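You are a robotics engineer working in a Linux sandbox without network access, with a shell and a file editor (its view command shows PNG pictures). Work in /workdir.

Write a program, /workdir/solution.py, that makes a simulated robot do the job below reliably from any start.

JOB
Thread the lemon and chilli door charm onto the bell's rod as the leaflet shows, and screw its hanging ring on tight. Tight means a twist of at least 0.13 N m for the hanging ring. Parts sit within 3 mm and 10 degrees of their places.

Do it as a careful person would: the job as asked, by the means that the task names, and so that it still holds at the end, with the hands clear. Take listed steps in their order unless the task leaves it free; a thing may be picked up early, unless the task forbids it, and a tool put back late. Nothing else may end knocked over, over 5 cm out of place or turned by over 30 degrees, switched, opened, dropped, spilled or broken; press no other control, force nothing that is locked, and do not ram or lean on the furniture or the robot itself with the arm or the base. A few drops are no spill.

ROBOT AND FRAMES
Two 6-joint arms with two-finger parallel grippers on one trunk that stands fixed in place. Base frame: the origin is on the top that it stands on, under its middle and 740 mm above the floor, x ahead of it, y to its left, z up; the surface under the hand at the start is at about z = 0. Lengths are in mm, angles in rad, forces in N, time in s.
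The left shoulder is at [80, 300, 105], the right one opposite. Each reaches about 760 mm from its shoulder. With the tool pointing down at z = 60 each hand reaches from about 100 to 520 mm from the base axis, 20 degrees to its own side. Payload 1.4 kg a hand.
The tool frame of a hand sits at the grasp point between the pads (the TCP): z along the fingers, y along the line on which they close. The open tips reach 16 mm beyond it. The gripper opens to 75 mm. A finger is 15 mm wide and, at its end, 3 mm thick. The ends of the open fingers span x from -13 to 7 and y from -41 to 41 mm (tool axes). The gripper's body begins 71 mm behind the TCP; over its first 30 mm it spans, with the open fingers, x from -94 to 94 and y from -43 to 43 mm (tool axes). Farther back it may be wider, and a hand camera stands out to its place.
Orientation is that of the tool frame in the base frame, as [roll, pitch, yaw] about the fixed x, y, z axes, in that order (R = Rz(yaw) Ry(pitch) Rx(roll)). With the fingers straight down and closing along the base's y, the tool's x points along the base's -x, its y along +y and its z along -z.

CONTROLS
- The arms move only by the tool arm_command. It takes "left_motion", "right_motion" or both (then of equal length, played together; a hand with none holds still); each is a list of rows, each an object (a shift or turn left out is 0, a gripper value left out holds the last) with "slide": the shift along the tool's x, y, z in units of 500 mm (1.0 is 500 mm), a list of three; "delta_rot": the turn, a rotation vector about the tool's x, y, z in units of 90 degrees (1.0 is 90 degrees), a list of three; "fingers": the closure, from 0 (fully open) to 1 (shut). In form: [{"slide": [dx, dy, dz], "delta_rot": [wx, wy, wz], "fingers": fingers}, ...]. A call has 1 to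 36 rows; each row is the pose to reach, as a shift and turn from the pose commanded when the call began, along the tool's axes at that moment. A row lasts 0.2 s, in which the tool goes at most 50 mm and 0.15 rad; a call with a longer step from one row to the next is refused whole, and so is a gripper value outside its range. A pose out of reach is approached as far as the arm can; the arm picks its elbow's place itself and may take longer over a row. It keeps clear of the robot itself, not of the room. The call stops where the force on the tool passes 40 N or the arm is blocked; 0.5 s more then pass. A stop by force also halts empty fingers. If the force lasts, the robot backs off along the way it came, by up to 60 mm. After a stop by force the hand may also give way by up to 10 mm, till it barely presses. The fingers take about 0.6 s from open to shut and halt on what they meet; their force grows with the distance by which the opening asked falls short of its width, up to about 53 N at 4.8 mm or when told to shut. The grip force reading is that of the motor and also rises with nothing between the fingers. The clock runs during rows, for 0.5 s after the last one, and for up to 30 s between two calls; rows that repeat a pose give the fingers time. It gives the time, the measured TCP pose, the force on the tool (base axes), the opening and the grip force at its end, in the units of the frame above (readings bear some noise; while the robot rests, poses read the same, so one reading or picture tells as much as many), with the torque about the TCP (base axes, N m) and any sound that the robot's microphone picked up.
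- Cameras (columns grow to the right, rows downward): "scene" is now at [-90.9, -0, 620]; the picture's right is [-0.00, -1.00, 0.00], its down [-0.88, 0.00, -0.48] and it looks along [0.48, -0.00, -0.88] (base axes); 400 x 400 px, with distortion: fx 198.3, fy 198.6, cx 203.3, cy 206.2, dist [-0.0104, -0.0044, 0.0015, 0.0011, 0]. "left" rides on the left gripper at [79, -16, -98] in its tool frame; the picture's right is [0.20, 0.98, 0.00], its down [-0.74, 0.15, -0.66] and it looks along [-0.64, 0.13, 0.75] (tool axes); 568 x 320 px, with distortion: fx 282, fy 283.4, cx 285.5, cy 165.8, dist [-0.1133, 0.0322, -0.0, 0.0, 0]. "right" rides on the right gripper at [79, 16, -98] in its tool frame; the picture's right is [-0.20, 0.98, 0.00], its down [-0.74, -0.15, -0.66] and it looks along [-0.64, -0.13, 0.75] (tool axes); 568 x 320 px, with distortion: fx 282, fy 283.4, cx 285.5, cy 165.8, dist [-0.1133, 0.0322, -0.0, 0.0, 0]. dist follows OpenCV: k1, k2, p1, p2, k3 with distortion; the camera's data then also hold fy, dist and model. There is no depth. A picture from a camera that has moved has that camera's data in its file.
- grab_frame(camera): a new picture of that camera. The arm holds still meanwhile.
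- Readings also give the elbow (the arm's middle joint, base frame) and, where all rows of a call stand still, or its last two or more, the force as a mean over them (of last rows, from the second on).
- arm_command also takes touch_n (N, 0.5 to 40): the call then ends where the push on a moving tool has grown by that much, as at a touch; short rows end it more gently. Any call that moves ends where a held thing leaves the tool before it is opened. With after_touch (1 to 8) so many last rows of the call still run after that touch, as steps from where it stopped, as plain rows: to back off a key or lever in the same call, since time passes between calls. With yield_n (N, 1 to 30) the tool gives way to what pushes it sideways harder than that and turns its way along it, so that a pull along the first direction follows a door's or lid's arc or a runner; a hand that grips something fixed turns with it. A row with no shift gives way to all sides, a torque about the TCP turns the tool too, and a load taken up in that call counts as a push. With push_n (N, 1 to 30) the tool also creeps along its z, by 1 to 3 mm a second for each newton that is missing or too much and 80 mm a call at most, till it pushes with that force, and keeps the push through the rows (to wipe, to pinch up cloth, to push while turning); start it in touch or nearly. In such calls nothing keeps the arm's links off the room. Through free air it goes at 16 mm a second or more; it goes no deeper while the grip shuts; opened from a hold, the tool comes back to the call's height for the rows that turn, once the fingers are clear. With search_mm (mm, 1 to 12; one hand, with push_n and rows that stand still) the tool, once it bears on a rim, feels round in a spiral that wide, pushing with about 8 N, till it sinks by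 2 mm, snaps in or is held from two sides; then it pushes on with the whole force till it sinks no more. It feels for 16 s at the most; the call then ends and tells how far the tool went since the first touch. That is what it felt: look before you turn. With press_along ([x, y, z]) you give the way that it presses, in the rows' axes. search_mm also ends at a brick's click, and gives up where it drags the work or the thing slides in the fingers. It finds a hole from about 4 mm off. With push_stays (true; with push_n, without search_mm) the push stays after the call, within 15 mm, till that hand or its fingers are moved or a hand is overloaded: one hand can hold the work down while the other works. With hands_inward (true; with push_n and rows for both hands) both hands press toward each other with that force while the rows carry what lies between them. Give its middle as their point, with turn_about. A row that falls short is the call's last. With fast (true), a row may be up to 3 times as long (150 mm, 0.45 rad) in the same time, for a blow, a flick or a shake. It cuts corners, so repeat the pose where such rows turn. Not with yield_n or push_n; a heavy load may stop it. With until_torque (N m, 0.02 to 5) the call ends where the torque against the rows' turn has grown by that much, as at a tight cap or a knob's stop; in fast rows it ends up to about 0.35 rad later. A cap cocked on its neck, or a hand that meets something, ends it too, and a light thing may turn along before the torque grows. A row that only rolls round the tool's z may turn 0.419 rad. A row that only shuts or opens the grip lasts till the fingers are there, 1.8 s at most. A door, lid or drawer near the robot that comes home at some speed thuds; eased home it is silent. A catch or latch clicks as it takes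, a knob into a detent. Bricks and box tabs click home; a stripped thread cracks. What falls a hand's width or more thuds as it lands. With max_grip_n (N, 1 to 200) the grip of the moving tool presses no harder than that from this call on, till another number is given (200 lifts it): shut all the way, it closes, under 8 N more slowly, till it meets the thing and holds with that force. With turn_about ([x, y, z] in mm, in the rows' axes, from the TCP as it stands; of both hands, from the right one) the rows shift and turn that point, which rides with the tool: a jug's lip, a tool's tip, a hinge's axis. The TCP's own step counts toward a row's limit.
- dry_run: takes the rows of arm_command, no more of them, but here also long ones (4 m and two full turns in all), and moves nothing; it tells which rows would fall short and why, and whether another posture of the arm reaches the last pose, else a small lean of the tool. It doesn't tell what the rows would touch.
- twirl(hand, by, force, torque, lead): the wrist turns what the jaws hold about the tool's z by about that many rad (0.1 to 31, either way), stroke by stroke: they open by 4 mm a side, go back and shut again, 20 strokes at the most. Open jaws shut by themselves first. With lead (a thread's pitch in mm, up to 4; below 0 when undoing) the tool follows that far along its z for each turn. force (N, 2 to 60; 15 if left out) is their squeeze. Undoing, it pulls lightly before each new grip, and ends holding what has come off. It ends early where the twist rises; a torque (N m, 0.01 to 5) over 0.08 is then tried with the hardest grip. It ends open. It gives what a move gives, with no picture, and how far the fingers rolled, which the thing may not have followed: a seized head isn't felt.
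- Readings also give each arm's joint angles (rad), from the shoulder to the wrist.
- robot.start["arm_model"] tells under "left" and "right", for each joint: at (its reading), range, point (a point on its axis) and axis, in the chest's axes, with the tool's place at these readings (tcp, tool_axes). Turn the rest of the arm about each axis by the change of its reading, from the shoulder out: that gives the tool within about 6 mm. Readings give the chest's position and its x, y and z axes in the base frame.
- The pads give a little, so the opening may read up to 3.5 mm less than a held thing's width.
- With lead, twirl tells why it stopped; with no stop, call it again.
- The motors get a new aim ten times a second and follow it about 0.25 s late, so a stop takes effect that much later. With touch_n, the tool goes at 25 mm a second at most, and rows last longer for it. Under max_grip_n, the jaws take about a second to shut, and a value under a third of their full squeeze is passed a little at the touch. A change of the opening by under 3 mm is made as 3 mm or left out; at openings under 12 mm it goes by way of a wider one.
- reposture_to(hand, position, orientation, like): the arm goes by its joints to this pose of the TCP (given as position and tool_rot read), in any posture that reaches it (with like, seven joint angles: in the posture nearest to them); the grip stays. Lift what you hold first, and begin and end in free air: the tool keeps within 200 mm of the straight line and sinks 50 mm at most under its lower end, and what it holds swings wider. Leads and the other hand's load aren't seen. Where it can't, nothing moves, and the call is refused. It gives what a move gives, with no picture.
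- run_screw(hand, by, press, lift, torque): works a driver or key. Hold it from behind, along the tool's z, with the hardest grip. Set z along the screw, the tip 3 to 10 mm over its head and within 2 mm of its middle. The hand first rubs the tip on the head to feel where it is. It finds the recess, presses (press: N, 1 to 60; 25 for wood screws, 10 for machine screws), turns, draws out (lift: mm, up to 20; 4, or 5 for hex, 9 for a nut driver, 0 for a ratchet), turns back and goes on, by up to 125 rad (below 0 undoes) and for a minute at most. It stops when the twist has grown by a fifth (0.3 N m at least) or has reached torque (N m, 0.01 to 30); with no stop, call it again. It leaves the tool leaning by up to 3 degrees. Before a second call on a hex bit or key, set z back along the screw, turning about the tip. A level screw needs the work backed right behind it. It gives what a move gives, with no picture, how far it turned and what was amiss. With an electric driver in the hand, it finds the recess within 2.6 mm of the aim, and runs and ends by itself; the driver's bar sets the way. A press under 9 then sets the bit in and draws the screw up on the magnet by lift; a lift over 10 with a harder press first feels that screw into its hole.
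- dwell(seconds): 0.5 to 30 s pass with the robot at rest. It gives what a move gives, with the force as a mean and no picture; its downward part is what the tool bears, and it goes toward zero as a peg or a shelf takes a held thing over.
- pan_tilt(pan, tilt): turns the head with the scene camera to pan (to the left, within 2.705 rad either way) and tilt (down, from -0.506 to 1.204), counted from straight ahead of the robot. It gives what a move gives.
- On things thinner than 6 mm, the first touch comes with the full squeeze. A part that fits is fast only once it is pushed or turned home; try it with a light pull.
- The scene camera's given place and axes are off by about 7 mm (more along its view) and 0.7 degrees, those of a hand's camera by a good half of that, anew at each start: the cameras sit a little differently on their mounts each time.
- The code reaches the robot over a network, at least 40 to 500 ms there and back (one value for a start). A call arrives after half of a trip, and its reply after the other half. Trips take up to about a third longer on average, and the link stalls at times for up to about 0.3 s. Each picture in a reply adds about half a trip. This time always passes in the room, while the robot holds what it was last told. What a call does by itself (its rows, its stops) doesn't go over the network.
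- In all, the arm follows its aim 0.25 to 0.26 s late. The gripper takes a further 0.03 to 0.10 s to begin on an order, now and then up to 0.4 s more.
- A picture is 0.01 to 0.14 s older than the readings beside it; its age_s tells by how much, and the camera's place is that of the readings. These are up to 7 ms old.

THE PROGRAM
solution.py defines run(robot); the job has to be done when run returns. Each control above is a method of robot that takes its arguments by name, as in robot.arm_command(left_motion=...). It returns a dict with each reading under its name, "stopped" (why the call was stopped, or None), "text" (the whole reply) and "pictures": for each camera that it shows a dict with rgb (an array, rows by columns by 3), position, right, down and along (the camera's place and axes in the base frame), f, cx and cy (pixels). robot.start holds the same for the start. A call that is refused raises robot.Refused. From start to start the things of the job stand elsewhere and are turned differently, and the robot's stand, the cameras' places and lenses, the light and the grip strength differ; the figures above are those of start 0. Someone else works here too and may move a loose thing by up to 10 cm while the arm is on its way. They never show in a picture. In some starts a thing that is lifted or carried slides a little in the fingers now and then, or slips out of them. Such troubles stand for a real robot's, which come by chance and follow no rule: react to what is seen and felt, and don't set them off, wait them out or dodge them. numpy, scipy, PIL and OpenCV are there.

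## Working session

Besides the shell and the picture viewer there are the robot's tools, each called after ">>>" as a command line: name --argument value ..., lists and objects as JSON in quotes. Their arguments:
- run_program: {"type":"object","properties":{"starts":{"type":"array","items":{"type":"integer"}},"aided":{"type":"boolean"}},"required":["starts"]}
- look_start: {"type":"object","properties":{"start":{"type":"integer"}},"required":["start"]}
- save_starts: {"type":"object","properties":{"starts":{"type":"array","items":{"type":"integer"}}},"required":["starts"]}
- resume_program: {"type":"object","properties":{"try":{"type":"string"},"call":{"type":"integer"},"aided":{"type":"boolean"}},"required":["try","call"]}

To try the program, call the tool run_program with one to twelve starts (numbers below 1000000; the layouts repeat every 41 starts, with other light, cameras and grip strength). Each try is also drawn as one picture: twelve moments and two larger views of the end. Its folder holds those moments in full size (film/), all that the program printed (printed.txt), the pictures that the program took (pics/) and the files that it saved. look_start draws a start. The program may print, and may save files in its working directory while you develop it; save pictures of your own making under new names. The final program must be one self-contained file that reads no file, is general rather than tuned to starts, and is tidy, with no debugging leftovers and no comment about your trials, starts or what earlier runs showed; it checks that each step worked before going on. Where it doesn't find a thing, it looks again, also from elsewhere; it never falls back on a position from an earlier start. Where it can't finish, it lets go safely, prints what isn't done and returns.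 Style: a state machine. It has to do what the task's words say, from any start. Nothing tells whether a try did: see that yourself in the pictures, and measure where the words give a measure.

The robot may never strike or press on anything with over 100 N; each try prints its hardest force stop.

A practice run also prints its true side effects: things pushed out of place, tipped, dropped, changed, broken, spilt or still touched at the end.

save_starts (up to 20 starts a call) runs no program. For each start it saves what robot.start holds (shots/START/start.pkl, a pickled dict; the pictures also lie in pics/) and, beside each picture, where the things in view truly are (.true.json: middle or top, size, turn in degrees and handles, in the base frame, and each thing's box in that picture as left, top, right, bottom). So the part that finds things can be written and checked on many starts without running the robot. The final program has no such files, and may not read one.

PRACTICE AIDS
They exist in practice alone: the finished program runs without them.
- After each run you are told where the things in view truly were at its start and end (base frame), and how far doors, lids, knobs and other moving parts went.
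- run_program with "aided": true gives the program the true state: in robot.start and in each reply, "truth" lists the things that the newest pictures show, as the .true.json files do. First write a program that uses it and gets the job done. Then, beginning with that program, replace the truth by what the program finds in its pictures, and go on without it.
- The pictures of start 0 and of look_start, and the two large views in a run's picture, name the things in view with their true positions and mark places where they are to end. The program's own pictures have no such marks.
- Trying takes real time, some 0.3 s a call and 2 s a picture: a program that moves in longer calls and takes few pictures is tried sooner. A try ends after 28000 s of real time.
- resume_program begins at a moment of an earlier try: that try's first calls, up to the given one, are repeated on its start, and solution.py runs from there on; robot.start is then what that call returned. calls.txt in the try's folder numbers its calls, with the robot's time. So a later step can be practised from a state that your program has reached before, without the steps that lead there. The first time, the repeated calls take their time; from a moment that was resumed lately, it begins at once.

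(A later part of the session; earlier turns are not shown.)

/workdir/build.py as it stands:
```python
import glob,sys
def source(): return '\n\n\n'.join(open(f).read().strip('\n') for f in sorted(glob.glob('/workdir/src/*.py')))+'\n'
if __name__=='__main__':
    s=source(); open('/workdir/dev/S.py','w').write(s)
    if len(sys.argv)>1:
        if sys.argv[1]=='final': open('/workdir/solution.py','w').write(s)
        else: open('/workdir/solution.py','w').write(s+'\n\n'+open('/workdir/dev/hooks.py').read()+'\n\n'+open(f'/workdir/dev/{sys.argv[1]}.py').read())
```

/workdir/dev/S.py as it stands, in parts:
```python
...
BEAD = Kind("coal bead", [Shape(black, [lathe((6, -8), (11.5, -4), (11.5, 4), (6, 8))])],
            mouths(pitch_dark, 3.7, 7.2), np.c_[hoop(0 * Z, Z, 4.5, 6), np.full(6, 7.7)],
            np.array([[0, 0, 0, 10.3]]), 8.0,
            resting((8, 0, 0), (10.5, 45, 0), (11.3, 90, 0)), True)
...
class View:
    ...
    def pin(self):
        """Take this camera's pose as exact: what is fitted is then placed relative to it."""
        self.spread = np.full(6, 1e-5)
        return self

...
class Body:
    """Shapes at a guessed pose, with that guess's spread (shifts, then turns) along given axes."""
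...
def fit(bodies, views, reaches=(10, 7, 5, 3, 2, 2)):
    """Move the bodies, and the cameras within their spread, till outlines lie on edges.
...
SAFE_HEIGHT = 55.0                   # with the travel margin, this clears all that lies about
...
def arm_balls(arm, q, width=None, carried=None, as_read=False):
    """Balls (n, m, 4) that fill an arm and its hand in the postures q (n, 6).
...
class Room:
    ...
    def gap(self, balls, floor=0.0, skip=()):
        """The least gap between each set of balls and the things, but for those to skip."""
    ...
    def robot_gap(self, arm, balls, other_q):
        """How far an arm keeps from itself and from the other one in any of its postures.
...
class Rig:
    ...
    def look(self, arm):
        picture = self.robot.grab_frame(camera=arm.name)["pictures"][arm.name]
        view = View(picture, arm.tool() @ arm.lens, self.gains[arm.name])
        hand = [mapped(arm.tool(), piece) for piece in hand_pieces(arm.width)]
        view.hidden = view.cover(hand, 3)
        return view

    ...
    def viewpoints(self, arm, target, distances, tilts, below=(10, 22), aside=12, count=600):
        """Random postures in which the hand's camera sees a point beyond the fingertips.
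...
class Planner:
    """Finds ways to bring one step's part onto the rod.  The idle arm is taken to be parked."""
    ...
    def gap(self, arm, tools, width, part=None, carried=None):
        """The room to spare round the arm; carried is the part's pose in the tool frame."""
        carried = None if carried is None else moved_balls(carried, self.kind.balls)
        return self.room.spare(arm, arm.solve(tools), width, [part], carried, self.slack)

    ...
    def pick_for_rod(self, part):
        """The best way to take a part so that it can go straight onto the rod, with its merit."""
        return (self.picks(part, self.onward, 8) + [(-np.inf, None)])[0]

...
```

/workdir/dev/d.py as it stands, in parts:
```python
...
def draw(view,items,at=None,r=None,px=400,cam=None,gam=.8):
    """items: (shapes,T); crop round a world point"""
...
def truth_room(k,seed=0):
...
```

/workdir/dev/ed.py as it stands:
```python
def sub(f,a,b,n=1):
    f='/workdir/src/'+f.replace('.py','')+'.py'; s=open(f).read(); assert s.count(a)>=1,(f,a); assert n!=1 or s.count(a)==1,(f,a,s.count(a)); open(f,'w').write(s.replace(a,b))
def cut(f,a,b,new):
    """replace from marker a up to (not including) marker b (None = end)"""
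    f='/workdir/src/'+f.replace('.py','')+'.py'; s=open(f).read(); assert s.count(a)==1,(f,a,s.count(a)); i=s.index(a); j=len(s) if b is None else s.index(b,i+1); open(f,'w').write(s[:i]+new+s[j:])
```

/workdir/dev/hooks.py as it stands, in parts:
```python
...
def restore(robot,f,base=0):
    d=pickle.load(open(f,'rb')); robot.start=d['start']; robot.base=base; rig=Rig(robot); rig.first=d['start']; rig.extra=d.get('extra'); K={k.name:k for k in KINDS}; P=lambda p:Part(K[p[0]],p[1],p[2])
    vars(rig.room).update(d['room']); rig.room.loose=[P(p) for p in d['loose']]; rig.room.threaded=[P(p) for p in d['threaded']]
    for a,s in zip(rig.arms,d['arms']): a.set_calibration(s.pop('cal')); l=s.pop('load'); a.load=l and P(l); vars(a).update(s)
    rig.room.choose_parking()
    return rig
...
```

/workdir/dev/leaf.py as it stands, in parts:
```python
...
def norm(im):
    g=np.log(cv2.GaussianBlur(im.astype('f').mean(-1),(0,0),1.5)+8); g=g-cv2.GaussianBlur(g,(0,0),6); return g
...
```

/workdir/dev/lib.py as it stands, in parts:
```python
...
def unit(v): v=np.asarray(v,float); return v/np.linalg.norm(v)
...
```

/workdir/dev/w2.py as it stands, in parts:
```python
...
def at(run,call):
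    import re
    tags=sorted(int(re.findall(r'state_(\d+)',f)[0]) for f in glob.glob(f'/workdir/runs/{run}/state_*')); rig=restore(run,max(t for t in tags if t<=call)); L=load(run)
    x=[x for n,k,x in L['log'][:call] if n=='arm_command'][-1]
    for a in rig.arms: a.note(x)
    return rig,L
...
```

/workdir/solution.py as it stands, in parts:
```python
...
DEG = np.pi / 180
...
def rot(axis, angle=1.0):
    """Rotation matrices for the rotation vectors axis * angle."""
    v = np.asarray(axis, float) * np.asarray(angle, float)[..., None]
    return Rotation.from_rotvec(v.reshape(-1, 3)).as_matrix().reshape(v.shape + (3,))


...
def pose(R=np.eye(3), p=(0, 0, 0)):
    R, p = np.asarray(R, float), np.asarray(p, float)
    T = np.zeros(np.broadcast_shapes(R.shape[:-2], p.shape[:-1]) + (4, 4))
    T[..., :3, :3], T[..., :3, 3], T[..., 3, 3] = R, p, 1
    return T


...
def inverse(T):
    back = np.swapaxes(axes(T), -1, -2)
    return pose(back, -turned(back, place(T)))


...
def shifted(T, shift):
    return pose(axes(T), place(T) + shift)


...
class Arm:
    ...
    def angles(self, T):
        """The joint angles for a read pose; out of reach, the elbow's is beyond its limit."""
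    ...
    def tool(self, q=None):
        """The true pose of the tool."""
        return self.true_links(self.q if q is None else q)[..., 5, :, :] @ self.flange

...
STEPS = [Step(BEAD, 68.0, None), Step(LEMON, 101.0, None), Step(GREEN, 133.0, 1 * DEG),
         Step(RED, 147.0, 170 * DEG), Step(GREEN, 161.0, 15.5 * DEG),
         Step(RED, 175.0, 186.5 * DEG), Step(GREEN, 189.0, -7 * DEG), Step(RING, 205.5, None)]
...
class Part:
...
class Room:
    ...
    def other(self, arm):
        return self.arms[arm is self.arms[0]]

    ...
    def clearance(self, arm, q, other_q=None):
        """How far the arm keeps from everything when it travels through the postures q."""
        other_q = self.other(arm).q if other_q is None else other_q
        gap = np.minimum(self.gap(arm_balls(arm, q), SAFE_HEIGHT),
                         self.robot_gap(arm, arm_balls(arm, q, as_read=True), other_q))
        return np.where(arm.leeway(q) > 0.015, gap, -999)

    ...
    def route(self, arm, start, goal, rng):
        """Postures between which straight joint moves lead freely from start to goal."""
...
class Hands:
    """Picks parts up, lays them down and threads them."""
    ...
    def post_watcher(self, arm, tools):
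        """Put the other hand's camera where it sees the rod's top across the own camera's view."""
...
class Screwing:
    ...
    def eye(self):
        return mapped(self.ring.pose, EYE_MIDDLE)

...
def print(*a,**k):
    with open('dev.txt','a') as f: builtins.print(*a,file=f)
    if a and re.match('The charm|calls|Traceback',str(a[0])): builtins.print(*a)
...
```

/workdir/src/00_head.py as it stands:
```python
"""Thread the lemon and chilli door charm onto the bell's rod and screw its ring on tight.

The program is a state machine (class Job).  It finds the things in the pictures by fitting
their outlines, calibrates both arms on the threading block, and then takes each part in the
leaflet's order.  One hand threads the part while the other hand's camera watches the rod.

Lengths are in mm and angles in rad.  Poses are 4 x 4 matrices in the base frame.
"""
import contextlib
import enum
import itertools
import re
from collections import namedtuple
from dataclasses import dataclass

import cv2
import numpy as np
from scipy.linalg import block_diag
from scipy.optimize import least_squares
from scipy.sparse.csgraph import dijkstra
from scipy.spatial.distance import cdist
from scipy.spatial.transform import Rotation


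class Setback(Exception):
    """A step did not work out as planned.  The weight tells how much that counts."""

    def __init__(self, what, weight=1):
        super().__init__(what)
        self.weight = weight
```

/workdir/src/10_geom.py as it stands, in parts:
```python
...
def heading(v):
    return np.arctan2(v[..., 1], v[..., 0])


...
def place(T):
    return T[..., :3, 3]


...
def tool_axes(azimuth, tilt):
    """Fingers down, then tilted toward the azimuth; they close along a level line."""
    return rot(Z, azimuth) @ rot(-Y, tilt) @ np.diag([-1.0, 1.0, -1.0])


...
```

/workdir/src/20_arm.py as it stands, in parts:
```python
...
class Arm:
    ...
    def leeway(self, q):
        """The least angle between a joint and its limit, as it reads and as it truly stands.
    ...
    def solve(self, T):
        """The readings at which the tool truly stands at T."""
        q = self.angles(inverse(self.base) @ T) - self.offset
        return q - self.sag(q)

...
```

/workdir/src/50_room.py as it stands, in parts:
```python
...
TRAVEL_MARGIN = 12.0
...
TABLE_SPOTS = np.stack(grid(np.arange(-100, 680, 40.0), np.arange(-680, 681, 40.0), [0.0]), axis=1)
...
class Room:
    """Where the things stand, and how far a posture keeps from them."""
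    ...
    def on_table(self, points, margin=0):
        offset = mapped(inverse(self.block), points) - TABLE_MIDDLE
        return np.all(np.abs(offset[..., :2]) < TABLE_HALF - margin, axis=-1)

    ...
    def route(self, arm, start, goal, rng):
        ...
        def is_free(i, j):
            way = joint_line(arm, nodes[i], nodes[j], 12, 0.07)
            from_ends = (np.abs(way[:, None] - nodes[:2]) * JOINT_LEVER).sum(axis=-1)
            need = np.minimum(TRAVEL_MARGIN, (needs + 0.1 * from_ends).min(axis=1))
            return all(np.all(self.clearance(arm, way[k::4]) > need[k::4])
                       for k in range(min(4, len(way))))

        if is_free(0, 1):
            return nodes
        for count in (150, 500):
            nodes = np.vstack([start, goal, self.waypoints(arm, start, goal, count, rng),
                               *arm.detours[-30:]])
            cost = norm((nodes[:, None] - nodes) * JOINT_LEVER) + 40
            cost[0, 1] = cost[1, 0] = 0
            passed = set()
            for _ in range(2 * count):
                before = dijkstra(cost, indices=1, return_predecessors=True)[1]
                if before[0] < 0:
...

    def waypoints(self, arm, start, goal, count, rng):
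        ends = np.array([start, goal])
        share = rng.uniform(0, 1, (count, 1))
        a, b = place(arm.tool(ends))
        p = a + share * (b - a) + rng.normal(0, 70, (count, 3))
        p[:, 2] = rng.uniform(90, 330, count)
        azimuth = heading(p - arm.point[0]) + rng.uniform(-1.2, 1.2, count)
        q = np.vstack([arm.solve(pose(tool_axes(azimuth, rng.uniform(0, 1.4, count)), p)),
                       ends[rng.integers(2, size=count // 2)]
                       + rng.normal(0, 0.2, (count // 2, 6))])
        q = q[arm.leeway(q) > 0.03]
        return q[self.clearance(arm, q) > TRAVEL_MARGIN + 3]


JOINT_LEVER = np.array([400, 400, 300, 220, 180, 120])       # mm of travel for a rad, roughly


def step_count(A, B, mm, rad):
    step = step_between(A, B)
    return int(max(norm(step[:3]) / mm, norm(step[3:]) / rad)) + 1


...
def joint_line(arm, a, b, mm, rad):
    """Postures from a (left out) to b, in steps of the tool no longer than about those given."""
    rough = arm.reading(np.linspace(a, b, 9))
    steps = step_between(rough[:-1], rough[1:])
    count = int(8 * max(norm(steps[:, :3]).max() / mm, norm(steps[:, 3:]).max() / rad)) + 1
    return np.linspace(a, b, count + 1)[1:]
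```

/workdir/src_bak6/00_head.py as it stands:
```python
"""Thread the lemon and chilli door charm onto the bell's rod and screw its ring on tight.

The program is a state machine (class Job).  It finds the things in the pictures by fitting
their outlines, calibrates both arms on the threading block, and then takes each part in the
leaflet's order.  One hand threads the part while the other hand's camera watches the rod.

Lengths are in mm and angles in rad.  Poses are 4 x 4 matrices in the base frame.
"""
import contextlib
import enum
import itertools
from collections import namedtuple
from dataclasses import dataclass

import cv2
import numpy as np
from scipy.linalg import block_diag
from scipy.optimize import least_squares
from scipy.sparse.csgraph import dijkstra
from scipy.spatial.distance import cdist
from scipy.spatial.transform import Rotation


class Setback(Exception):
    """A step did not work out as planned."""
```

```bash
cd /workdir/dev && cat > t32.py <<'E'
from w2 import *
import re
def case(run,call):
    rig,L=at(run,call); room=rig.room; a=rig.arms[1]
    kind=STEPS[len(room.threaded)].kind; a.load=Part(kind,np.eye(4)); c=[t for t in L['log'][call-1][2]['truth'] if t['name']=='resin chilli' and t['centre'][2]>200][0]
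    a.grasp=inverse(a.tool())@pose(rot(Z,c['yaw']*DEG),c['centre'])
    return rig,a
if __name__=='__main__':
  for run,call in [('048_start343',145),('048_start343',165),('048_start334',142),('048_start339',140),('048_start335',340)]:
    rig,a=case(run,call); room=rig.room; w=room.other(a); rig.set_opening=lambda *a:None
    for seed in range(3):
        rig.rng=np.random.default_rng(seed)
        def travel(arm,goal):
            t=time.time()
            try: r=len(room.route(arm,arm.angles(arm.aim) if 0 else arm.q,goal,rig.rng))
            except Setback: r=0
            print(run,call,r,arm.q,goal,room.clearance(arm,np.array([arm.q,goal])).round(),round(time.time()-t,1),room.clearance(arm,np.linspace(arm.q,goal,8)).round())
        rig.travel=travel
        Hands(rig,None).post_watcher(a,shifted(a.tool(),np.linspace(0,-40,3)[:,None]*Z))
E
python t32.py; diff ../runs/042_start315/solution.py ../runs/048_start343/solution.py | head -60
```

```text
048_start343 145 4 [-0.87 -0.31  1.92  1.09  1.57  0.  ] [ 1.85 -0.89  2.05  1.24  2.56  0.76] [70. 28.] 1.5 [ 70.  68.  65.  56.  10. -32.  -9.  28.]
048_start343 145 4 [-0.87 -0.31  1.92  1.09  1.57  0.  ] [ 1.98 -0.7   1.91  1.41  2.61  1.  ] [70. 23.] 0.8 [ 70.  69.  67.  42.  -4. -34.  -7.  23.]
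048_start343 145 4 [-0.87 -0.31  1.92  1.09  1.57  0.  ] [ 1.89 -0.84  2.    1.39  2.61  0.93] [70. 33.] 1.0 [ 70.  68.  66.  52.  10. -26. -12.  33.]
048_start343 165 4 [-0.87 -0.31  1.92  1.09  1.57  0.  ] [ 1.85 -0.89  2.05  1.24  2.56  0.76] [70. 29.] 3.2 [ 70.  68.  65.  57.   9. -32.  -8.  29.]
048_start343 165 4 [-0.87 -0.31  1.92  1.09  1.57  0.  ] [ 1.98 -0.7   1.91  1.41  2.61  1.  ] [70. 24.] 0.8 [ 70.  69.  67.  43.  -4. -35.  -6.  24.]
048_start343 165 4 [-0.87 -0.31  1.92  1.09  1.57  0.  ] [ 1.89 -0.84  2.    1.39  2.61  0.93] [70. 34.] 0.7 [ 70.  68.  66.  53.  11. -26. -11.  34.]
048_start334 142 3 [-0.87 -0.31  1.91  1.09  1.57 -0.  ] [ 1.51 -0.89  2.14  0.91  2.41  0.54] [68. 31.] 0.3 [ 68.  66.  63.  60.  28. -19. -11.  31.]
048_start334 142 3 [-0.87 -0.31  1.91  1.09  1.57 -0.  ] [ 1.67 -0.72  2.    1.06  2.52  0.75] [68. 26.] 0.2 [ 68.  67.  65.  63.  15. -35.  -9.  26.]
048_start334 142 3 [-0.87 -0.31  1.91  1.09  1.57 -0.  ] [ 1.69 -0.69  2.04  0.86  2.49  0.62] [68. 15.] 0.7 [ 68.  67.  65.  63.   5. -35. -13.  15.]
048_start339 140 4 [-0.88 -0.31  1.91  1.09  1.56 -0.  ] [ 1.96 -0.92  2.17  1.29  2.73  0.89] [72. 20.] 1.2 [ 72.  69.  66.  33. -16. -19. -18.  20.]
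048_start339 140 2 [-0.88 -0.31  1.91  1.09  1.56 -0.  ] [-0.27 -0.71  2.07  1.3   0.58 -0.95] [72. 24.] 0.0 [72. 70. 67. 62. 60. 56. 48. 24.]
048_start339 140 4 [-0.88 -0.31  1.91  1.09  1.56 -0.  ] [ 1.68 -1.06  2.26  1.07  2.36  0.5 ] [72. 24.] 0.9 [ 72.  69.  65.  56.  11. -16. -13.  24.]
048_start335 340 3 [-0.87 -0.31  1.91  1.09  1.57  0.  ] [ 0.83 -1.    2.12  0.96  1.8   0.13] [71. 20.] 0.4 [ 71.  69.  65.  61.  34.  -1. -19.  20.]
048_start335 340 3 [-0.87 -0.31  1.91  1.09  1.57  0.  ] [ 1.39 -0.74  1.94  1.44  2.42  0.9 ] [71. 18.] 0.5 [ 71.  70.  68.  44.  11. -15. -22.  18.]
048_start335 340 3 [-0.87 -0.31  1.91  1.09  1.57  0.  ] [ 1.3  -1.04  2.12  1.03  2.14  0.3 ] [71. 29.] 0.3 [ 71.  69.  65.  46.   1. -30.  11.  29.]
201a202
>         self.detours = []                              # postures by which it has got round things
240c241,244
<         """The least angle between a joint and its limit; the wrist keeps off the first axis."""
---
>         """The least angle between a joint and its limit, as it reads and as it truly stands.
> 
>         The wrist also keeps off the first axis.
>         """
244,245c248,249
<         joints = np.minimum(q - self.limits[:, 0], self.limits[:, 1] - q).min(axis=-1)
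<         return np.minimum(joints, (outward - 25) / 150)
---
>         low, high = self.limits.T - [np.minimum(self.offset, 0), np.maximum(self.offset, 0)]
>         return np.minimum(np.minimum(q - low, high - q).min(axis=-1), (outward - 25) / 150)
482a487
>     rests = [(7, 0, 0), (9, -56, 0), (9, -124, 0), (7, 180, 0), (8, 130, 0), (8, 90, 0), (8, 50, 0)]
484,485c489
<                 POD[[4, 1, 2, 3, 5, 6, 7, 8, 9]], 7.0,
<                 resting((7, 0, 0), (9, -56, 0), (9, -124, 0), (7, 180, 0)), False)
---
>                 POD[[4, 1, 2, 3, 5, 6, 7, 8, 9]], 7.0, resting(*rests), False)
1011c1015,1016
<             nodes = np.vstack([nodes[:2], self.waypoints(arm, start, goal, count, rng)])
---
>             nodes = np.vstack([start, goal, self.waypoints(arm, start, goal, count, rng),
>                                *arm.detours[-30:]])
1027a1033
>                     arm.detours += list(nodes[path])
1791,1794c1797,1801
<             for lean in range(12, 360, 12):
<                 across(0.35 * Y, spin, (-20, 45), 17.0, MAKESHIFT, lean)
<             for (*middle, radius), lean in itertools.product(POD[[2, 3, 5, 6]], (-12, 0, 12)):
<                 across(np.array(middle), spin, (-20, 45), 2 * radius, MAKESHIFT + 0.5, lean)
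---
>             for k in range(2, 7):
>                 bend = heading(POD[k + 1] - POD[k - 1]) / DEG
>                 for lean in (-12, 0, 12) if k % 2 else range(0, 360, 12):
>                     across(POD[k, :3], spin + bend, (-20, 45), 2 * POD[k, 3],
>                            MAKESHIFT + abs(POD[k, 0]) / 30, lean)
1853a1861
>         self.rests = step.kind.rests[[0, 2] if step.kind.round else [0]]    # for laying it down
1969,1976d1976
<     def next_rests(self, part):
<         """How the part may lie next.  A rolled chilli is rolled back as far as one grip allows."""
<         if part.roll():
<             roll = wrap(part.roll() + 30 * DEG) - 30 * DEG
<             rolls = np.sign(roll) * np.maximum(abs(roll) - np.array([65, 55, 45]) * DEG, 0)
<             return pose(rot(X, rolls), 9 * Z)
<         return self.kind.rests[[0, 2] if self.kind.round else [0]]
< 
1980c1980
<         turns = pose(rot(Z, np.arange(24) * 15 * DEG))[:, None] @ self.next_rests(part)
---
>         turns = pose(rot(Z, np.arange(24) * 15 * DEG))[:, None] @ self.rests
1983,1984d1982
<         if part.roll():
<             return frames, -3 * angle_between(poses[:, 2, :3], Z), lambda k: True
2014,2018c2012,2013
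<     def pick_for_table(self, part, slack, permits):
```

```bash
cd /workdir/dev && python - <<'E'
from ed import *
sub('20_arm.py','''        self.detours = []                              # postures by which it has got round things
''','')
cut('50_room.py','        for count in (150, 500):','    def waypoints','''        for count in (100, 300, 900):
            nodes = np.vstack([start, goal, self.waypoints(arm, start, goal, count, rng)])
            cost = cdist(nodes * JOINT_LEVER, nodes * JOINT_LEVER) + 40
            far = np.argsort(np.argsort(cost)) > 10
            cost[2:, 2:][(far & far.T)[2:, 2:]] = 0
            passed = set()
            while (before := dijkstra(cost, indices=1, return_predecessors=True)[1])[0] >= 0:
                path = [0]
                while path[-1] != 1:
                    path.append(before[path[-1]])
                for i, j in zip(path, path[1:]):
                    if (i, j) not in passed and not is_free(i, j):
                        cost[i, j] = cost[j, i] = 0
                        break
                    passed.add((i, j))
                else:
                    return nodes[path]
        raise Setback(f"no free way for the {arm.name} arm")

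''')
cut('50_room.py','    def waypoints','JOINT_LEVER = ','''    def waypoints(self, arm, start, goal, count, rng):
        """Random free postures: with the tool between its two places, swung round, or near an end."""
        ends, share = np.array([start, goal]), rng.uniform(0, 1, count)
        a, b = place(arm.tool(ends))
        p = a + np.outer(share, b - a) + rng.normal(0, 70, (count, 3))
        p[:, 2] = rng.uniform(90, 330, count)
        azimuth = heading(p - arm.point[0]) + rng.uniform(-1.2, 1.2, count)
        between = arm.solve(pose(tool_axes(azimuth, rng.uniform(-0.2, 1.4, count)), p))
        swung = np.c_[np.interp(rng.uniform(-0.2, 1.2, count), [0, 1], ends[:, 0]), between[:, 1:]]
        near = ends[rng.integers(2, size=count // 2)] + rng.normal(0, 0.2, (count // 2, 6))
        q = np.vstack([between, swung, near])
        q = q[arm.leeway(q) > 0.03]
        return q[self.clearance(arm, q) > TRAVEL_MARGIN + 3]


''')
E
cd ..; python build.py; cd dev; cat > t33.py <<'E'
from t32 import *
import os
def problems():
    for run,call in [('048_start343',145),('048_start334',142),('048_start339',140),('048_start335',340)]:
        rig,a=case(run,call); rig.set_opening=lambda *a:None
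        for seed in range(2):
            rig.rng=np.random.default_rng(seed); G=[]; rig.travel=lambda arm,goal:G.append((arm,goal))
            Hands(rig,None).post_watcher(a,shifted(a.tool(),np.linspace(0,-40,3)[:,None]*Z))
            yield run,rig,G[0][0],G[0][0].q,G[0][1]
    rig=restore('048_start331',256); room=rig.room
    part=min([p for p in room.loose if p.kind is GREEN],key=lambda p:norm(place(p.pose)-[304,-272,8])); pl=Planner(room,STEPS[2])
    m,r=pl.pick_for_rod(part); a=r.arm; o=room.other(a); o.q=o.parked
    yield '331',rig,a,a.q,a.solve(r.way[0])
    part.pose=pose(rot(Z,-87*DEG),[180,-195,8]); m,r=pl.pick_for_rod(part); yield '331b',rig,r.arm,r.arm.q,r.arm.solve(r.way[0])
for name,rig,arm,s,g in problems():
    o=[]
    for seed in range(8):
        t=time.time()
        try: p=rig.room.route(arm,s,g,np.random.default_rng(seed)); r=f'{len(p)}/{norm(np.diff(p,axis=0)*JOINT_LEVER).sum()/norm((g-s)*JOINT_LEVER):.2f}'
        except Setback: r='FAIL'
        o.append(f'{r} {time.time()-t:.1f}s')
    print(name,' | '.join(o))
E
python t33.py
```

```text
048_start343 5/1.10 2.6s | 3/1.08 7.5s | 3/1.13 2.4s | 3/1.11 0.4s | 4/1.04 0.3s | 4/1.09 2.0s | 3/1.26 12.0s | 3/1.14 2.5s
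048_start343 4/1.08 2.1s | 4/1.14 2.4s | 3/1.09 7.2s | 4/1.14 0.6s | 4/1.09 1.8s | 4/1.09 2.0s | 4/1.06 1.9s | 3/1.15 2.5s
048_start334 3/1.04 0.2s | 3/1.08 0.3s | 3/1.04 1.5s | 3/1.08 0.3s | 3/1.07 0.3s | 3/1.16 0.5s | 3/1.04 0.2s | 4/1.14 0.7s
048_start334 3/1.05 0.2s | 3/1.13 0.6s | 3/1.06 0.3s | 4/1.11 0.5s | 3/1.07 1.5s | 3/1.19 0.7s | 4/1.07 2.1s | 3/1.13 0.5s
048_start339 FAIL 10.2s | FAIL 11.9s | FAIL 11.7s | FAIL 12.2s | FAIL 11.9s | FAIL 11.7s | FAIL 11.3s | FAIL 11.5s
048_start339 2/1.00 0.0s | 2/1.00 0.0s | 2/1.00 0.0s | 2/1.00 0.0s | 2/1.00 0.0s | 2/1.00 0.0s | 2/1.00 0.0s | 2/1.00 0.0s
048_start335 3/1.04 0.1s | 3/1.08 1.4s | 4/1.17 0.6s | 4/1.17 0.5s | 3/1.06 0.2s | 3/1.05 1.2s | 4/1.32 0.6s | 4/1.11 2.1s
048_start335 4/1.10 0.5s | 4/1.09 0.4s | 4/1.28 0.8s | 4/1.14 2.4s | 4/1.09 0.5s | 4/1.08 7.6s | 3/1.04 1.0s | 4/1.11 0.5s
331 7/1.31 0.6s | 6/1.25 0.4s | 7/1.30 0.6s | 4/1.34 0.5s | 7/1.49 0.6s | 7/1.47 2.2s | 6/1.41 0.5s | 6/1.38 0.6s
331b 6/1.44 0.6s | 7/1.29 1.7s | 7/1.38 0.6s | 6/1.39 0.6s | 6/1.37 0.4s | 7/1.45 0.5s | 7/1.37 0.6s | 5/1.45 0.5s
```

```bash
cd /workdir/dev && cat > t34.py <<'E'
from t32 import *
rig,a=case('048_start339',140); rig.set_opening=lambda *a:None
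rig.rng=np.random.default_rng(0); G=[]; rig.travel=lambda arm,goal:G.append((arm,goal))
Hands(rig,None).post_watcher(a,shifted(a.tool(),np.linspace(0,-40,3)[:,None]*Z)); w,g=G[0]; room=rig.room
print(g,place(w.tool(g)))
for j in range(6):
    q=g+np.outer(np.arange(-8,9)*.1,np.eye(6)[j]); print(j,room.clearance(w,q).round().astype(int))
q=np.linspace(w.q,g,15); print(room.gap(arm_balls(w,q),SAFE_HEIGHT).round(),room.robot_gap(w,arm_balls(w,q,as_read=True),a.q).round())
E
python t34.py
```

```text
[ 1.96 -0.92  2.17  1.29  2.73  0.89] [131.31 153.52 244.24]
0 [ 26  14   0 -15 -22 -16  -4   8  20  20  17  18  23  31  41  44  44]
1 [-999 -999 -999 -999 -999 -999 -999   17   20   11    0    2    6    2   -8  -16  -25]
2 [-999 -999 -999 -999 -999   -2    8   14   20   26    3  -18  -34  -56  -60  -49  -56]
3 [  -9   -9   -4   -1    2    8   11   14   20   26   19 -999 -999 -999 -999 -999 -999]
4 [  45   43   35   28   23   22   23   25   20   15 -999 -999 -999 -999 -999 -999 -999]
5 [-5 -3  0  4  9 13 18 20 20 20 17 13 10  6  2 -1 -4]
[72. 71. 69. 68. 66. 65. 63. 61. 59. 57. 55. 52. 50. 47. 45.] [ 85.  81.  79.  76.  73.  70.  33.   6. -16. -23. -19. -34. -18.   3.  20.]
```

```bash
cd /workdir/dev && python - <<'E'
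from ed import *
sub('50_room.py','''        near = ends[rng.integers(2, size=count // 2)] + rng.normal(0, 0.2, (count // 2, 6))
''','''        near = ends[rng.integers(2, size=count)] + 0.25 * rng.normal(size=(count, 6)) ** 3
''')
E
cd ..; python build.py; cd dev; python t33.py
cat > t35.py <<'E'
from t32 import *
def route(self, arm, start, goal, rng):
        ends = np.array([start, goal])
        needs = np.minimum(self.clearance(arm, ends) - 1.5, TRAVEL_MARGIN)

        def is_free(a, b):
            way = joint_line(arm, a, b, 12, 0.07)
            from_ends = (np.abs(way[:, None] - ends) * JOINT_LEVER).sum(axis=-1)
            need = np.minimum(TRAVEL_MARGIN, (needs + 0.1 * from_ends).min(axis=1))
            return all(np.all(self.clearance(arm, way[k::4]) > need[k::4])
                       for k in range(min(4, len(way))))

        def nearest(tree, q):
            return tree[np.argmin(norm((np.array([path[-1] for path in tree]) - q) * JOINT_LEVER))]

        if is_free(start, goal):
            return ends
        trees = [[start]], [[goal]]
        for k in range(1500):
            own, other = trees[::1] if k % 2 else trees[::-1]
            q = start + rng.uniform(-0.1, 1.1, 6) * (goal - start) + rng.normal(0, 0.4, 6)
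            path = nearest(own, q)
            q = path[-1] + (q - path[-1]) * min(1, rng.uniform(40, 200) / norm((q - path[-1]) * JOINT_LEVER))
            if self.clearance(arm, q[None])[0] > TRAVEL_MARGIN + 3 and is_free(path[-1], q):
                own.append([*path, q])
                rest = nearest(other, q)
                if is_free(q, rest[-1]):
                    way = (own[-1] + rest[::-1])[::1 if k % 2 else -1]
                    i = 0
                    while i < len(way) - 2:
                        j = next(j for j in range(len(way) - 1, i, -1) if j == i + 1 or is_free(way[i], way[j]))
                        way[i + 1:j] = []
                        i += 1
                    return np.array(way)
        raise Setback('x')
Room.route=route
exec(open('t33.py').read())
E
echo; python t35.py
```

```text
048_start343 3/1.21 2.5s | 3/1.12 2.1s | 4/1.08 2.2s | 3/1.11 0.4s | 3/1.15 10.0s | 3/1.07 1.6s | 3/1.04 1.3s | 4/1.04 8.2s
048_start343 FAIL 14.1s | 3/1.12 9.4s | 4/1.12 2.6s | 4/1.14 0.6s | 6/1.31 3.4s | 3/1.07 7.4s | 4/1.07 2.2s | 4/1.09 10.1s
048_start334 3/1.04 0.2s | 3/1.08 0.3s | 4/1.24 0.7s | 3/1.06 0.2s | 3/1.07 0.3s | 3/1.08 0.4s | 3/1.11 0.4s | 4/1.10 0.5s
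048_start334 3/1.05 0.2s | 3/1.07 0.3s | 4/1.08 0.4s | 4/1.11 0.6s | 4/1.15 3.1s | 3/1.19 0.7s | 3/1.05 1.6s | 4/1.08 0.4s
048_start339 FAIL 13.9s | 4/1.06 7.2s | 3/1.07 1.8s | FAIL 12.8s | 4/1.09 8.4s | 4/1.04 6.9s | FAIL 12.8s | FAIL 12.4s
048_start339 2/1.00 0.0s | 2/1.00 0.0s | 2/1.00 0.0s | 2/1.00 0.0s | 2/1.00 0.0s | 2/1.00 0.0s | 2/1.00 0.0s | 2/1.00 0.0s
048_start335 3/1.04 0.1s | 3/1.17 0.4s | 4/1.31 0.7s | 3/1.08 0.2s | 4/1.09 0.4s | 3/1.14 2.0s | 3/1.07 1.5s | 3/1.12 0.2s
048_start335 4/1.10 0.5s | 4/1.09 1.9s | 3/1.11 2.0s | 4/1.29 3.3s | 4/1.19 2.9s | 4/1.09 0.4s | 3/1.14 2.0s | 4/1.09 2.1s
331 7/1.38 0.7s | 6/1.38 0.6s | 6/1.36 0.7s | 4/1.34 0.6s | 7/1.49 0.6s | 6/1.41 2.2s | 6/1.32 0.5s | 6/1.44 0.4s
331b 6/1.44 0.6s | 6/1.27 0.5s | 6/1.38 0.7s | 6/1.47 0.7s | 6/1.38 0.5s | 7/1.45 0.6s | 8/1.34 0.6s | 5/1.38 0.3s

048_start343 3/1.02 0.4s | 4/1.05 0.5s | 4/1.09 0.5s | 4/1.05 0.4s | 4/1.05 0.6s | 4/1.04 0.2s | 3/1.05 0.5s | 4/1.04 1.0s
048_start343 5/1.06 0.5s | 5/1.25 1.0s | 5/1.12 0.5s | 4/1.07 1.1s | 4/1.11 0.5s | 3/1.05 1.0s | 4/1.33 0.5s | 5/1.16 0.7s
048_start334 4/1.08 0.3s | 3/1.03 0.2s | 3/1.09 0.3s | 3/1.05 0.3s | 4/1.05 0.1s | 3/1.03 0.1s | 4/1.05 0.3s | 3/1.03 0.1s
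048_start334 4/1.15 0.6s | 4/1.05 0.2s | 4/1.14 0.4s | 4/1.10 0.2s | 3/1.04 0.4s | 4/1.05 0.3s | 4/1.04 0.3s | 4/1.14 0.1s
048_start339 5/1.08 2.5s | 4/1.16 1.1s | 4/1.05 1.1s | 4/1.11 0.6s | 4/1.08 1.7s | 4/1.16 0.6s | 4/1.03 0.8s | 4/1.04 0.9s
048_start339 2/1.00 0.0s | 2/1.00 0.0s | 2/1.00 0.0s | 2/1.00 0.0s | 2/1.00 0.0s | 2/1.00 0.0s | 2/1.00 0.0s | 2/1.00 0.0s
048_start335 4/1.05 0.4s | 3/1.03 0.2s | 3/1.07 0.2s | 4/1.11 0.4s | 4/1.03 0.3s | 4/1.05 0.3s | 4/1.27 0.7s | 3/1.03 0.2s
048_start335 4/1.08 0.3s | 4/1.06 0.3s | 4/1.23 0.1s | 4/1.10 0.4s | 4/1.25 0.2s | 5/1.19 0.3s | 4/1.20 0.5s | 4/1.13 0.6s
331 5/1.25 0.9s | 5/1.31 0.8s | 5/1.22 0.7s | 4/1.35 0.6s | 4/1.20 0.6s | 6/1.20 0.7s | 5/1.24 0.9s | 4/1.35 0.5s
331b 6/1.25 1.0s | 5/1.34 0.8s | 5/1.13 0.7s | 5/1.19 0.4s | 5/1.17 0.6s | 5/1.27 0.7s | 5/1.25 0.5s | 5/1.15 0.4s
```

```bash
cd /workdir/dev && python - <<'E'
from ed import *
cut('50_room.py','    def route(','JOINT_LEVER = ','''    def route(self, arm, start, goal, rng):
        """Postures between which straight joint moves lead freely from start to goal."""
        ends = np.array([start, goal])
        needs = np.minimum(self.clearance(arm, ends) - 1.5, TRAVEL_MARGIN)

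        def is_free(a, b):
            way = joint_line(arm, a, b, 12, 0.07)[::-1]
            from_ends = (np.abs(way[:, None] - ends) * JOINT_LEVER).sum(axis=-1)
            need = np.minimum(TRAVEL_MARGIN, (needs + 0.1 * from_ends).min(axis=1))
            return all(np.all(self.clearance(arm, way[k::4]) > need[k::4])
                       for k in range(min(4, len(way))))

        way = [start, goal] if is_free(start, goal) else way_round(start, goal, is_free, rng)
        if way is None:
            raise Setback(f"no free way for the {arm.name} arm")
        kept = [0]
        while kept[-1] < len(way) - 1:
            kept.append(next(k for k in reversed(range(len(way)))
                             if k == kept[-1] + 1 or is_free(way[kept[-1]], way[k])))
        return np.array(way)[kept]


''')
sub('50_room.py','''def step_count(A, B, mm, rad):''','''def way_round(start, goal, is_free, rng):
    """Grow a tree of free moves from either end till they meet.  Returns the postures, or None."""
    def nearest(tree, q):
        return tree[np.argmin(norm((np.array([path[-1] for path in tree]) - q) * JOINT_LEVER))]

    trees = [[start]], [[goal]]
    for spread, order in zip(np.linspace(0.3, 1.2, 3000), itertools.cycle((1, -1))):
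        own, other = trees[::order]
        target = start + rng.uniform(0, 1, 6) * (goal - start) + rng.normal(0, spread, 6)
        path = nearest(own, target)
        q = path[-1] + unit((target - path[-1]) * JOINT_LEVER) * rng.uniform(30, 200) / JOINT_LEVER
        if is_free(path[-1], q):
            own.append([*path, q])
            rest = nearest(other, q)
            if is_free(q, rest[-1]):
                return (own[-1] + rest[::-1])[::order]
    return None


def step_count(A, B, mm, rad):''')
sub('00_head.py','from scipy.sparse.csgraph import dijkstra\n','')
E
cd ..; grep -n "waypoints\|dijkstra" src/*; python build.py; cd dev; python t33.py; cat > t36.py <<'E'
from d import *
import sys
T=[];F=0;Ls=[];Hs=[]
for k in range(int(sys.argv[1]),41,2):
    try: rig=truth_room(k)
    except Exception as e: print(k,'skip',repr(e)[:60]); continue
    room=rig.room; rng=rig.rng
    for a in room.arms: a.q=a.parked
    for a in room.arms:
        Q=[a.parked]
        for j in range(30):
            p=TABLE_SPOTS[room.on_table(TABLE_SPOTS,100)]; p=p[rng.integers(len(p))]+rng.uniform(0,150)*Z
            q=rig.viewpoints(a,p,(170,260),(-10,60),count=200)
            if not len(q): continue
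            c=room.clearance(a,q); q=q[(c>5)&(c<30)]
            if len(q): Q.append(q[0])
            if len(Q)>8: break
        for s,g in zip(Q,Q[1:]):
            t=time.time()
            try:
                p=room.route(a,s,g,rng)
                if len(p)>2: T.append(time.time()-t); Ls.append(norm(np.diff(p,axis=0)*JOINT_LEVER).sum()/norm((g-s)*JOINT_LEVER)); B=arm_balls(a,p[1:-1]); Hs.append((B[...,2]+B[...,3]).max())
            except Setback: F+=1; print('fail',k,a.name,s,g,room.clearance(a,np.array([s,g])),round(time.time()-t))
print(len(T),F,np.percentile(T,[50,90,99,100]),np.percentile(Ls,[50,90,99,100]),np.percentile(Hs,[50,90,99,100]))
E
export OMP_NUM_THREADS=1; python t36.py 0 & python t36.py 1; wait
```

```text
048_start343 3/1.03 0.4s | 5/1.04 1.2s | 5/1.05 1.4s | 5/1.19 0.6s | 4/1.07 0.2s | 3/1.02 0.3s | 3/1.02 0.9s | 4/1.04 0.8s
048_start343 4/1.03 0.6s | 5/1.11 0.3s | 3/1.05 1.1s | 4/1.13 0.8s | 5/1.04 1.1s | 4/1.11 1.1s | 5/1.18 0.4s | 4/1.31 1.9s
048_start334 3/1.04 0.3s | 4/1.07 0.4s | 4/1.07 0.4s | 4/1.07 0.1s | 3/1.04 0.1s | 3/1.06 0.2s | 3/1.12 0.3s | 3/1.02 0.3s
048_start334 4/1.06 0.3s | 3/1.04 0.2s | 3/1.04 0.8s | 6/1.05 0.7s | 3/1.06 0.2s | 3/1.06 0.2s | 3/1.10 0.4s | 4/1.08 0.5s
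048_start339 4/1.04 0.6s | 4/1.12 0.6s | 3/1.05 1.3s | 4/1.03 0.8s | 5/1.11 0.8s | 4/1.05 0.3s | 4/1.15 2.5s | 4/1.06 1.1s
048_start339 2/1.00 0.0s | 2/1.00 0.0s | 2/1.00 0.0s | 2/1.00 0.0s | 2/1.00 0.0s | 2/1.00 0.0s | 2/1.00 0.0s | 2/1.00 0.0s
048_start335 4/1.23 0.2s | 3/1.09 0.5s | 3/1.02 0.2s | 4/1.12 0.2s | 3/1.03 0.3s | 4/1.08 0.2s | 3/1.13 0.4s | 4/1.03 0.2s
048_start335 4/1.06 0.7s | 4/1.13 0.4s | 4/1.05 0.6s | 4/1.04 0.4s | 5/1.19 0.3s | 5/1.19 0.3s | 4/1.12 2.6s | 4/1.05 0.9s
331 6/1.18 1.1s | 6/1.24 1.2s | 7/1.28 2.0s | 5/1.32 1.6s | 4/1.21 1.4s | 4/1.19 1.2s | 5/1.28 1.6s | 5/1.31 1.1s
331b 6/1.16 0.8s | 6/1.17 1.0s | 6/1.30 1.0s | 7/1.32 1.3s | 5/1.14 1.4s | 8/1.32 1.4s | 6/1.23 1.5s | 7/1.28 1.7s
194 0 [0.09 0.32 1.32 1.8 ] [1.11 1.52 1.99 2.34] [469.52 535.46 636.98 643.47]
197 0 [0.09 0.32 2.27 3.03] [1.09 1.55 2.01 2.56] [467.73 540.67 641.48 647.23]
```

```bash
cd /workdir/dev && grep -B2 "not where it lay" ../runs/048_start335/dev.txt ../runs/048_start341/dev.txt -h | cut -c1-150; cat > t37.py <<'E'
from w2 import *
ims=[]
def get(run,call,kind,near):
    rig,L=at(run,call); n,k,x=L['log'][call-1]; assert n=='grab_frame'; a=rig.arms[k['camera']=='right']; rig.robot=type('R',(),{'grab_frame':lambda s,camera:x})()
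    part=min([p for p in rig.room.loose if p.kind is kind],key=lambda p:norm(place(p.pose)[:2]-place(a.tool())[:2]))
    return rig,a,part
if __name__=='__main__':
  for run,call,kind in [('048_start331',51,BEAD),('048_start331',85,BEAD),('048_start335',269,RED)]:
    rig,a,part=get(run,call,kind,None); v=rig.look(a).pin()
    b=Body(kind.shapes+kind.mouths,part.pose,(3,3,1,.005,.005,2*DEG)); fit([b],[v],(8,6,4,3,2)); print(b.support,place(b.pose-part.pose))
    ims.append(draw(v,[(kind.shapes,b.pose)],place(part.pose),60,400))
  cv2.imwrite('v.png',np.hstack(ims)[...,::-1])
E
python t37.py
```

```text
  719 #266 find [11s cpu 1] red c [ 346. -244.    8.] err [-1.  -2.1  0.5] tilt 0/0 yaw 3 0.87 right az-58 t40 r0 w17+16
  727 #269 pick FAILED 
PICK: the red chilli is not where it lay
--
  743 #275 find [16s cpu 2] red c [ 285. -216.    8.] err [-1.9 -2.6  0.5] tilt 0/0 yaw 2 0.85 right az-59 t40 r0 w17+16
  750 #278 pick FAILED 
PICK: the red chilli is not where it lay
--
  767 #284 find [16s cpu 1] red c [ 285. -216.    8.] err [-1.9 -2.8  0.5] tilt 0/0 yaw 2 0.85 right az-59 t40 r-0 w17+16
  775 #287 pick FAILED 
PICK: the red chilli is not where it lay
--
  792 #293 find [17s cpu 1] red c [ 284. -216.    8.] err [-2.7 -2.5  0.5] tilt 0/0 yaw 2 0.89 right az-59 t40 r-0 w17+16
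  802 #297 pick FAILED 
PICK: the red chilli is not where it lay
--
  443 #167 find [16s cpu 2] green [ 408. -211.   12.] err [-1.7  0.4  0.5] tilt 0/0 yaw 2 0.93 right az-84 t30 r-0 w17+16
  453 #171 pick FAILED 
PICK: the green chilli is not where it lay
0.07827276519141314 [-0.01  1.8   0.03]
0.08600874520382747 [ 2.87  1.02 -0.44]
0.0 [0. 0. 0.]
```

View /workdir/dev/v.png

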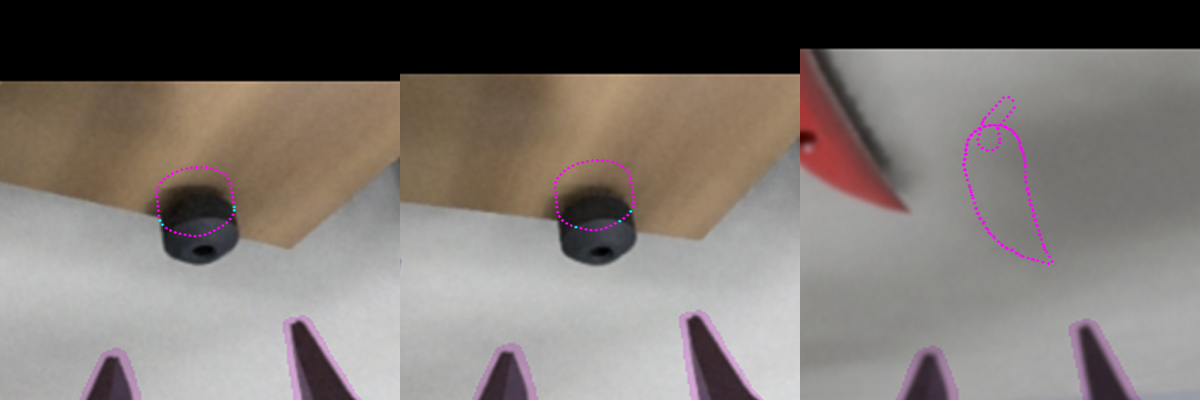

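```bash
cd /workdir/dev && cat > t38.py <<'E'
from t37 import *
for run,call,kind in [('048_start335',278,RED),('048_start335',287,RED),('048_start341',171,GREEN)]:
    rig,a,part=get(run,call,kind,None); v=rig.look(a).pin()
    b=Body(kind.shapes+kind.mouths,part.pose,(3,3,1,.005,.005,2*DEG)); fit([b],[v],(8,6,4,3,2)); print(b.support,b.matched,place(b.pose-part.pose))
    ims.append(draw(v,[(kind.shapes,b.pose)],place(part.pose),70,400))
cv2.imwrite('v.png',np.hstack(ims)[...,::-1])
E
python t38.py; sed -n '/^class Body/,$p' ../src/40_vision.py; grep -A28 "#297 pick" ../runs/048_start335/dev.txt | cut -c1-170
```

```text
0.5447716300159383 [82.81] [ 0.28  0.98 -0.06]
0.5758049351125359 [87.52] [ 0.16  0.83 -0.09]
0.30380889319913873 [51.34] [ 4.18 -0.97  0.14]
class Body:
    """Shapes at a guessed pose, with that guess's spread (shifts, then turns) along given axes."""

    def __init__(self, shapes, guess, spread, along=np.eye(3)):
        self.shapes, self.guess, self.pose = shapes, guess, guess
        spread = np.repeat(spread, 3) if len(spread) == 2 else np.array(spread, float)
        frame = block_diag(along, along)
        self.prior = frame / spread ** 2 @ frame.T
        self.support = 0.0            # share of the visible outline that lies on edges
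        self.closeness = 0.0          # the same, counting only the nearest misses
        self.matched = 0              # outline points that lie on edges, in each view
        self.information = None       # what the edges alone tell about the pose


def fit(bodies, views, reaches=(10, 7, 5, 3, 2, 2)):
    """Move the bodies, and the cameras within their spread, till outlines lie on edges.

    Earlier bodies hide later ones.  Each has one more unknown: by how many pixels blur swells
    its outline.  The cameras' fitted poses are returned; the views keep theirs.
    """
    cameras, first = [view.pose for view in views], 7 * len(bodies)
    masks = [view.hidden for view in views]
    swell = np.zeros(len(bodies))
    prior = block_diag(*[block_diag(body.prior, 0.25 ** -2) for body in bodies],
                       *[np.diag(view.spread ** -2.0) for view in views])
    for reach in reaches:
        away = np.concatenate(
            [np.r_[step_between(b.guess, b.pose), s] for b, s in zip(bodies, swell)]
            + [step_between(camera, view.pose) for camera, view in zip(cameras, views)])
        blocks = []
        for i, body in enumerate(bodies):
            body.matched, close, total = np.zeros(len(views)), 0, 1
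            for (k, view), shape in itertools.product(enumerate(views), body.shapes):
                points, pixels, normals = view.outline(shape, body.pose)
                if len(points) == 0:
                    continue
                miss, clear = view.edges(pixels, normals, shape.colour, reach)
                miss, pull = miss - swell[i], view.pull(points, normals)
                rows = np.zeros((len(points), len(prior)))
                rows[:, 7 * i:7 * i + 7] = np.c_[
                    pull, np.cross(points - place(body.pose), pull), np.ones(len(points))]
                rows[:, first + 6 * k:first + 6 * k + 6] = -np.c_[
                    pull, np.cross(points - place(view.pose), pull)]
                blocks.append((rows, miss, clear))
                body.matched[k] += np.sum(ramp(clear, 0.1, 0.4) * ramp(np.abs(miss), 1.6, 0.8))
                close += np.sum(ramp(clear, 0.1, 0.4) / (1 + (miss / 0.5) ** 2))
                total += len(points)
            body.support, body.closeness = body.matched.sum() / total, close / total
            if body is not bodies[-1]:
                for view in views:
                    view.hide(body.shapes, body.pose)
        for view, mask in zip(views, masks):
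            view.hidden = mask
        if not blocks:
            break
        rows, miss, clear = (np.concatenate(column) for column in zip(*blocks))
        step = np.zeros(len(prior))
        for width in (0.7 * reach, 0.45 * reach, 0.3 * reach):
            weight = clear / (1 + ((miss - rows @ step) / width) ** 2) ** 2 / max(1, width) ** 2
            normal = (rows.T * weight) @ rows
            step = np.linalg.solve(normal + prior, rows.T @ (weight * miss) - prior @ away)
        swell += step[6:first:7]
        for i, body in enumerate(bodies):
            own = slice(7 * i, 7 * i + 6)
            body.pose, body.information = nudged(body.pose, step[own]), normal[own, own]
        for view, own in zip(views, step[first:].reshape(-1, 6)):
            view.pose = nudged(view.pose, own)
    fitted = [view.pose for view in views]
    for view, camera in zip(views, cameras):
        view.pose = camera
    return fitted
  802 #297 pick FAILED 
PICK: the red chilli is not where it lay
  802 #297 recover [0s cpu 0] 
  819 #303 find [17s cpu 1] red c [ 285. -215.    8.] err [-2.2 -2.3  0.5] tilt 0/0 yaw 2 0.90 right az-59 t40 r0 w17+16
  841 #310 pick [22s cpu 0] 
  841 #311 check_grasp [0s cpu 0] w 16.0 red c [ 265. -183.   60.] err [-1.9 -1.1 -6.6] tilt 13/1 yaw 1
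   sight 0.41 0.90 [74. 21.] [57. 38.] miss [22.5  3.   5.6] lean [0.4 0. ] tip [286.8 141.4 208.5]
  860 #318 line_up FAILED 
LINE_UP: the red chilli and the rod don't show as expected
   grasp support red chilli 0.57
  880 #324 recover [20s cpu 0] 
  891 #328 find [11s cpu 2] red c [142.  11.   8.] err [-0.8 -0.5  0.5] tilt 0/0 yaw 1 0.85 right az77 t40 r0 w17+16
  914 #336 pick [23s cpu 0] 
  914 #337 check_grasp [0s cpu 0] w 16.0 red c [133. -30.  65.] err [ 0.3 -0.6  0.5] tilt 3/1 yaw 2
  921 #340 line_up FAILED 
LINE_UP: no free way for the left arm
  921 #340 recover [0s cpu 0] 
  921 #341 check_grasp [0s cpu 0] w 16.0 red c [260. 141. 221.] err [ 3.  -1.2  0.8] tilt 2/2 yaw 0
   sight 0.75 0.89 [ 70. 114.] [52. 37.] miss [-26.9  -1.1   7.2] lean [ 1.9 -1.2] tip [288.5 140.2 209. ]
   sight 0.71 0.88 [ 61. 105.] [43. 37.] miss [-0.3  1.4  6.9] lean [0.9 0. ] tip [288.2 140.2 208.8]
   sight 0.70 0.88 [ 62. 100.] [42. 37.] miss [ 0.6 -0.9  8.3] lean [ 0.4 -0. ] tip [287.9 140.2 208.7]
  956 #354 line_up [34s cpu 6] az98 t41 r1 depth 48
  964 #358 thread [8s cpu 0] 
  974 #361 check [11s cpu 1] red c [286. 144. 176.] err [2.  0.7 1.3] tilt 1/0 yaw 0 0.74 z 176.3 yaw -173.7 rod [286.0, 140.0, 114.0] y-90.0 t0
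  988 #366 find [13s cpu 4] green [409. -64.  12.] err [-1.7 -1.8  0.5] tilt 0/0 yaw 2 0.78 right az96 t0 r-0 w17+16
 1014 #374 pick [26s cpu 0] 
 1014 #375 check_grasp [0s cpu 0] w 16.3 green [411. -63.  71.] err [-0.5 -0.9  0.3] tilt 2/0 yaw 1
 1033 #381 lay_down [19s cpu 0] 
 1043 #385 find [10s cpu 1] green [ 424. -243.    8.] err [-1.9 -2.6  0.5] tilt 0/0 yaw 2 0.88 right az91 t40 r0 w17+16
```

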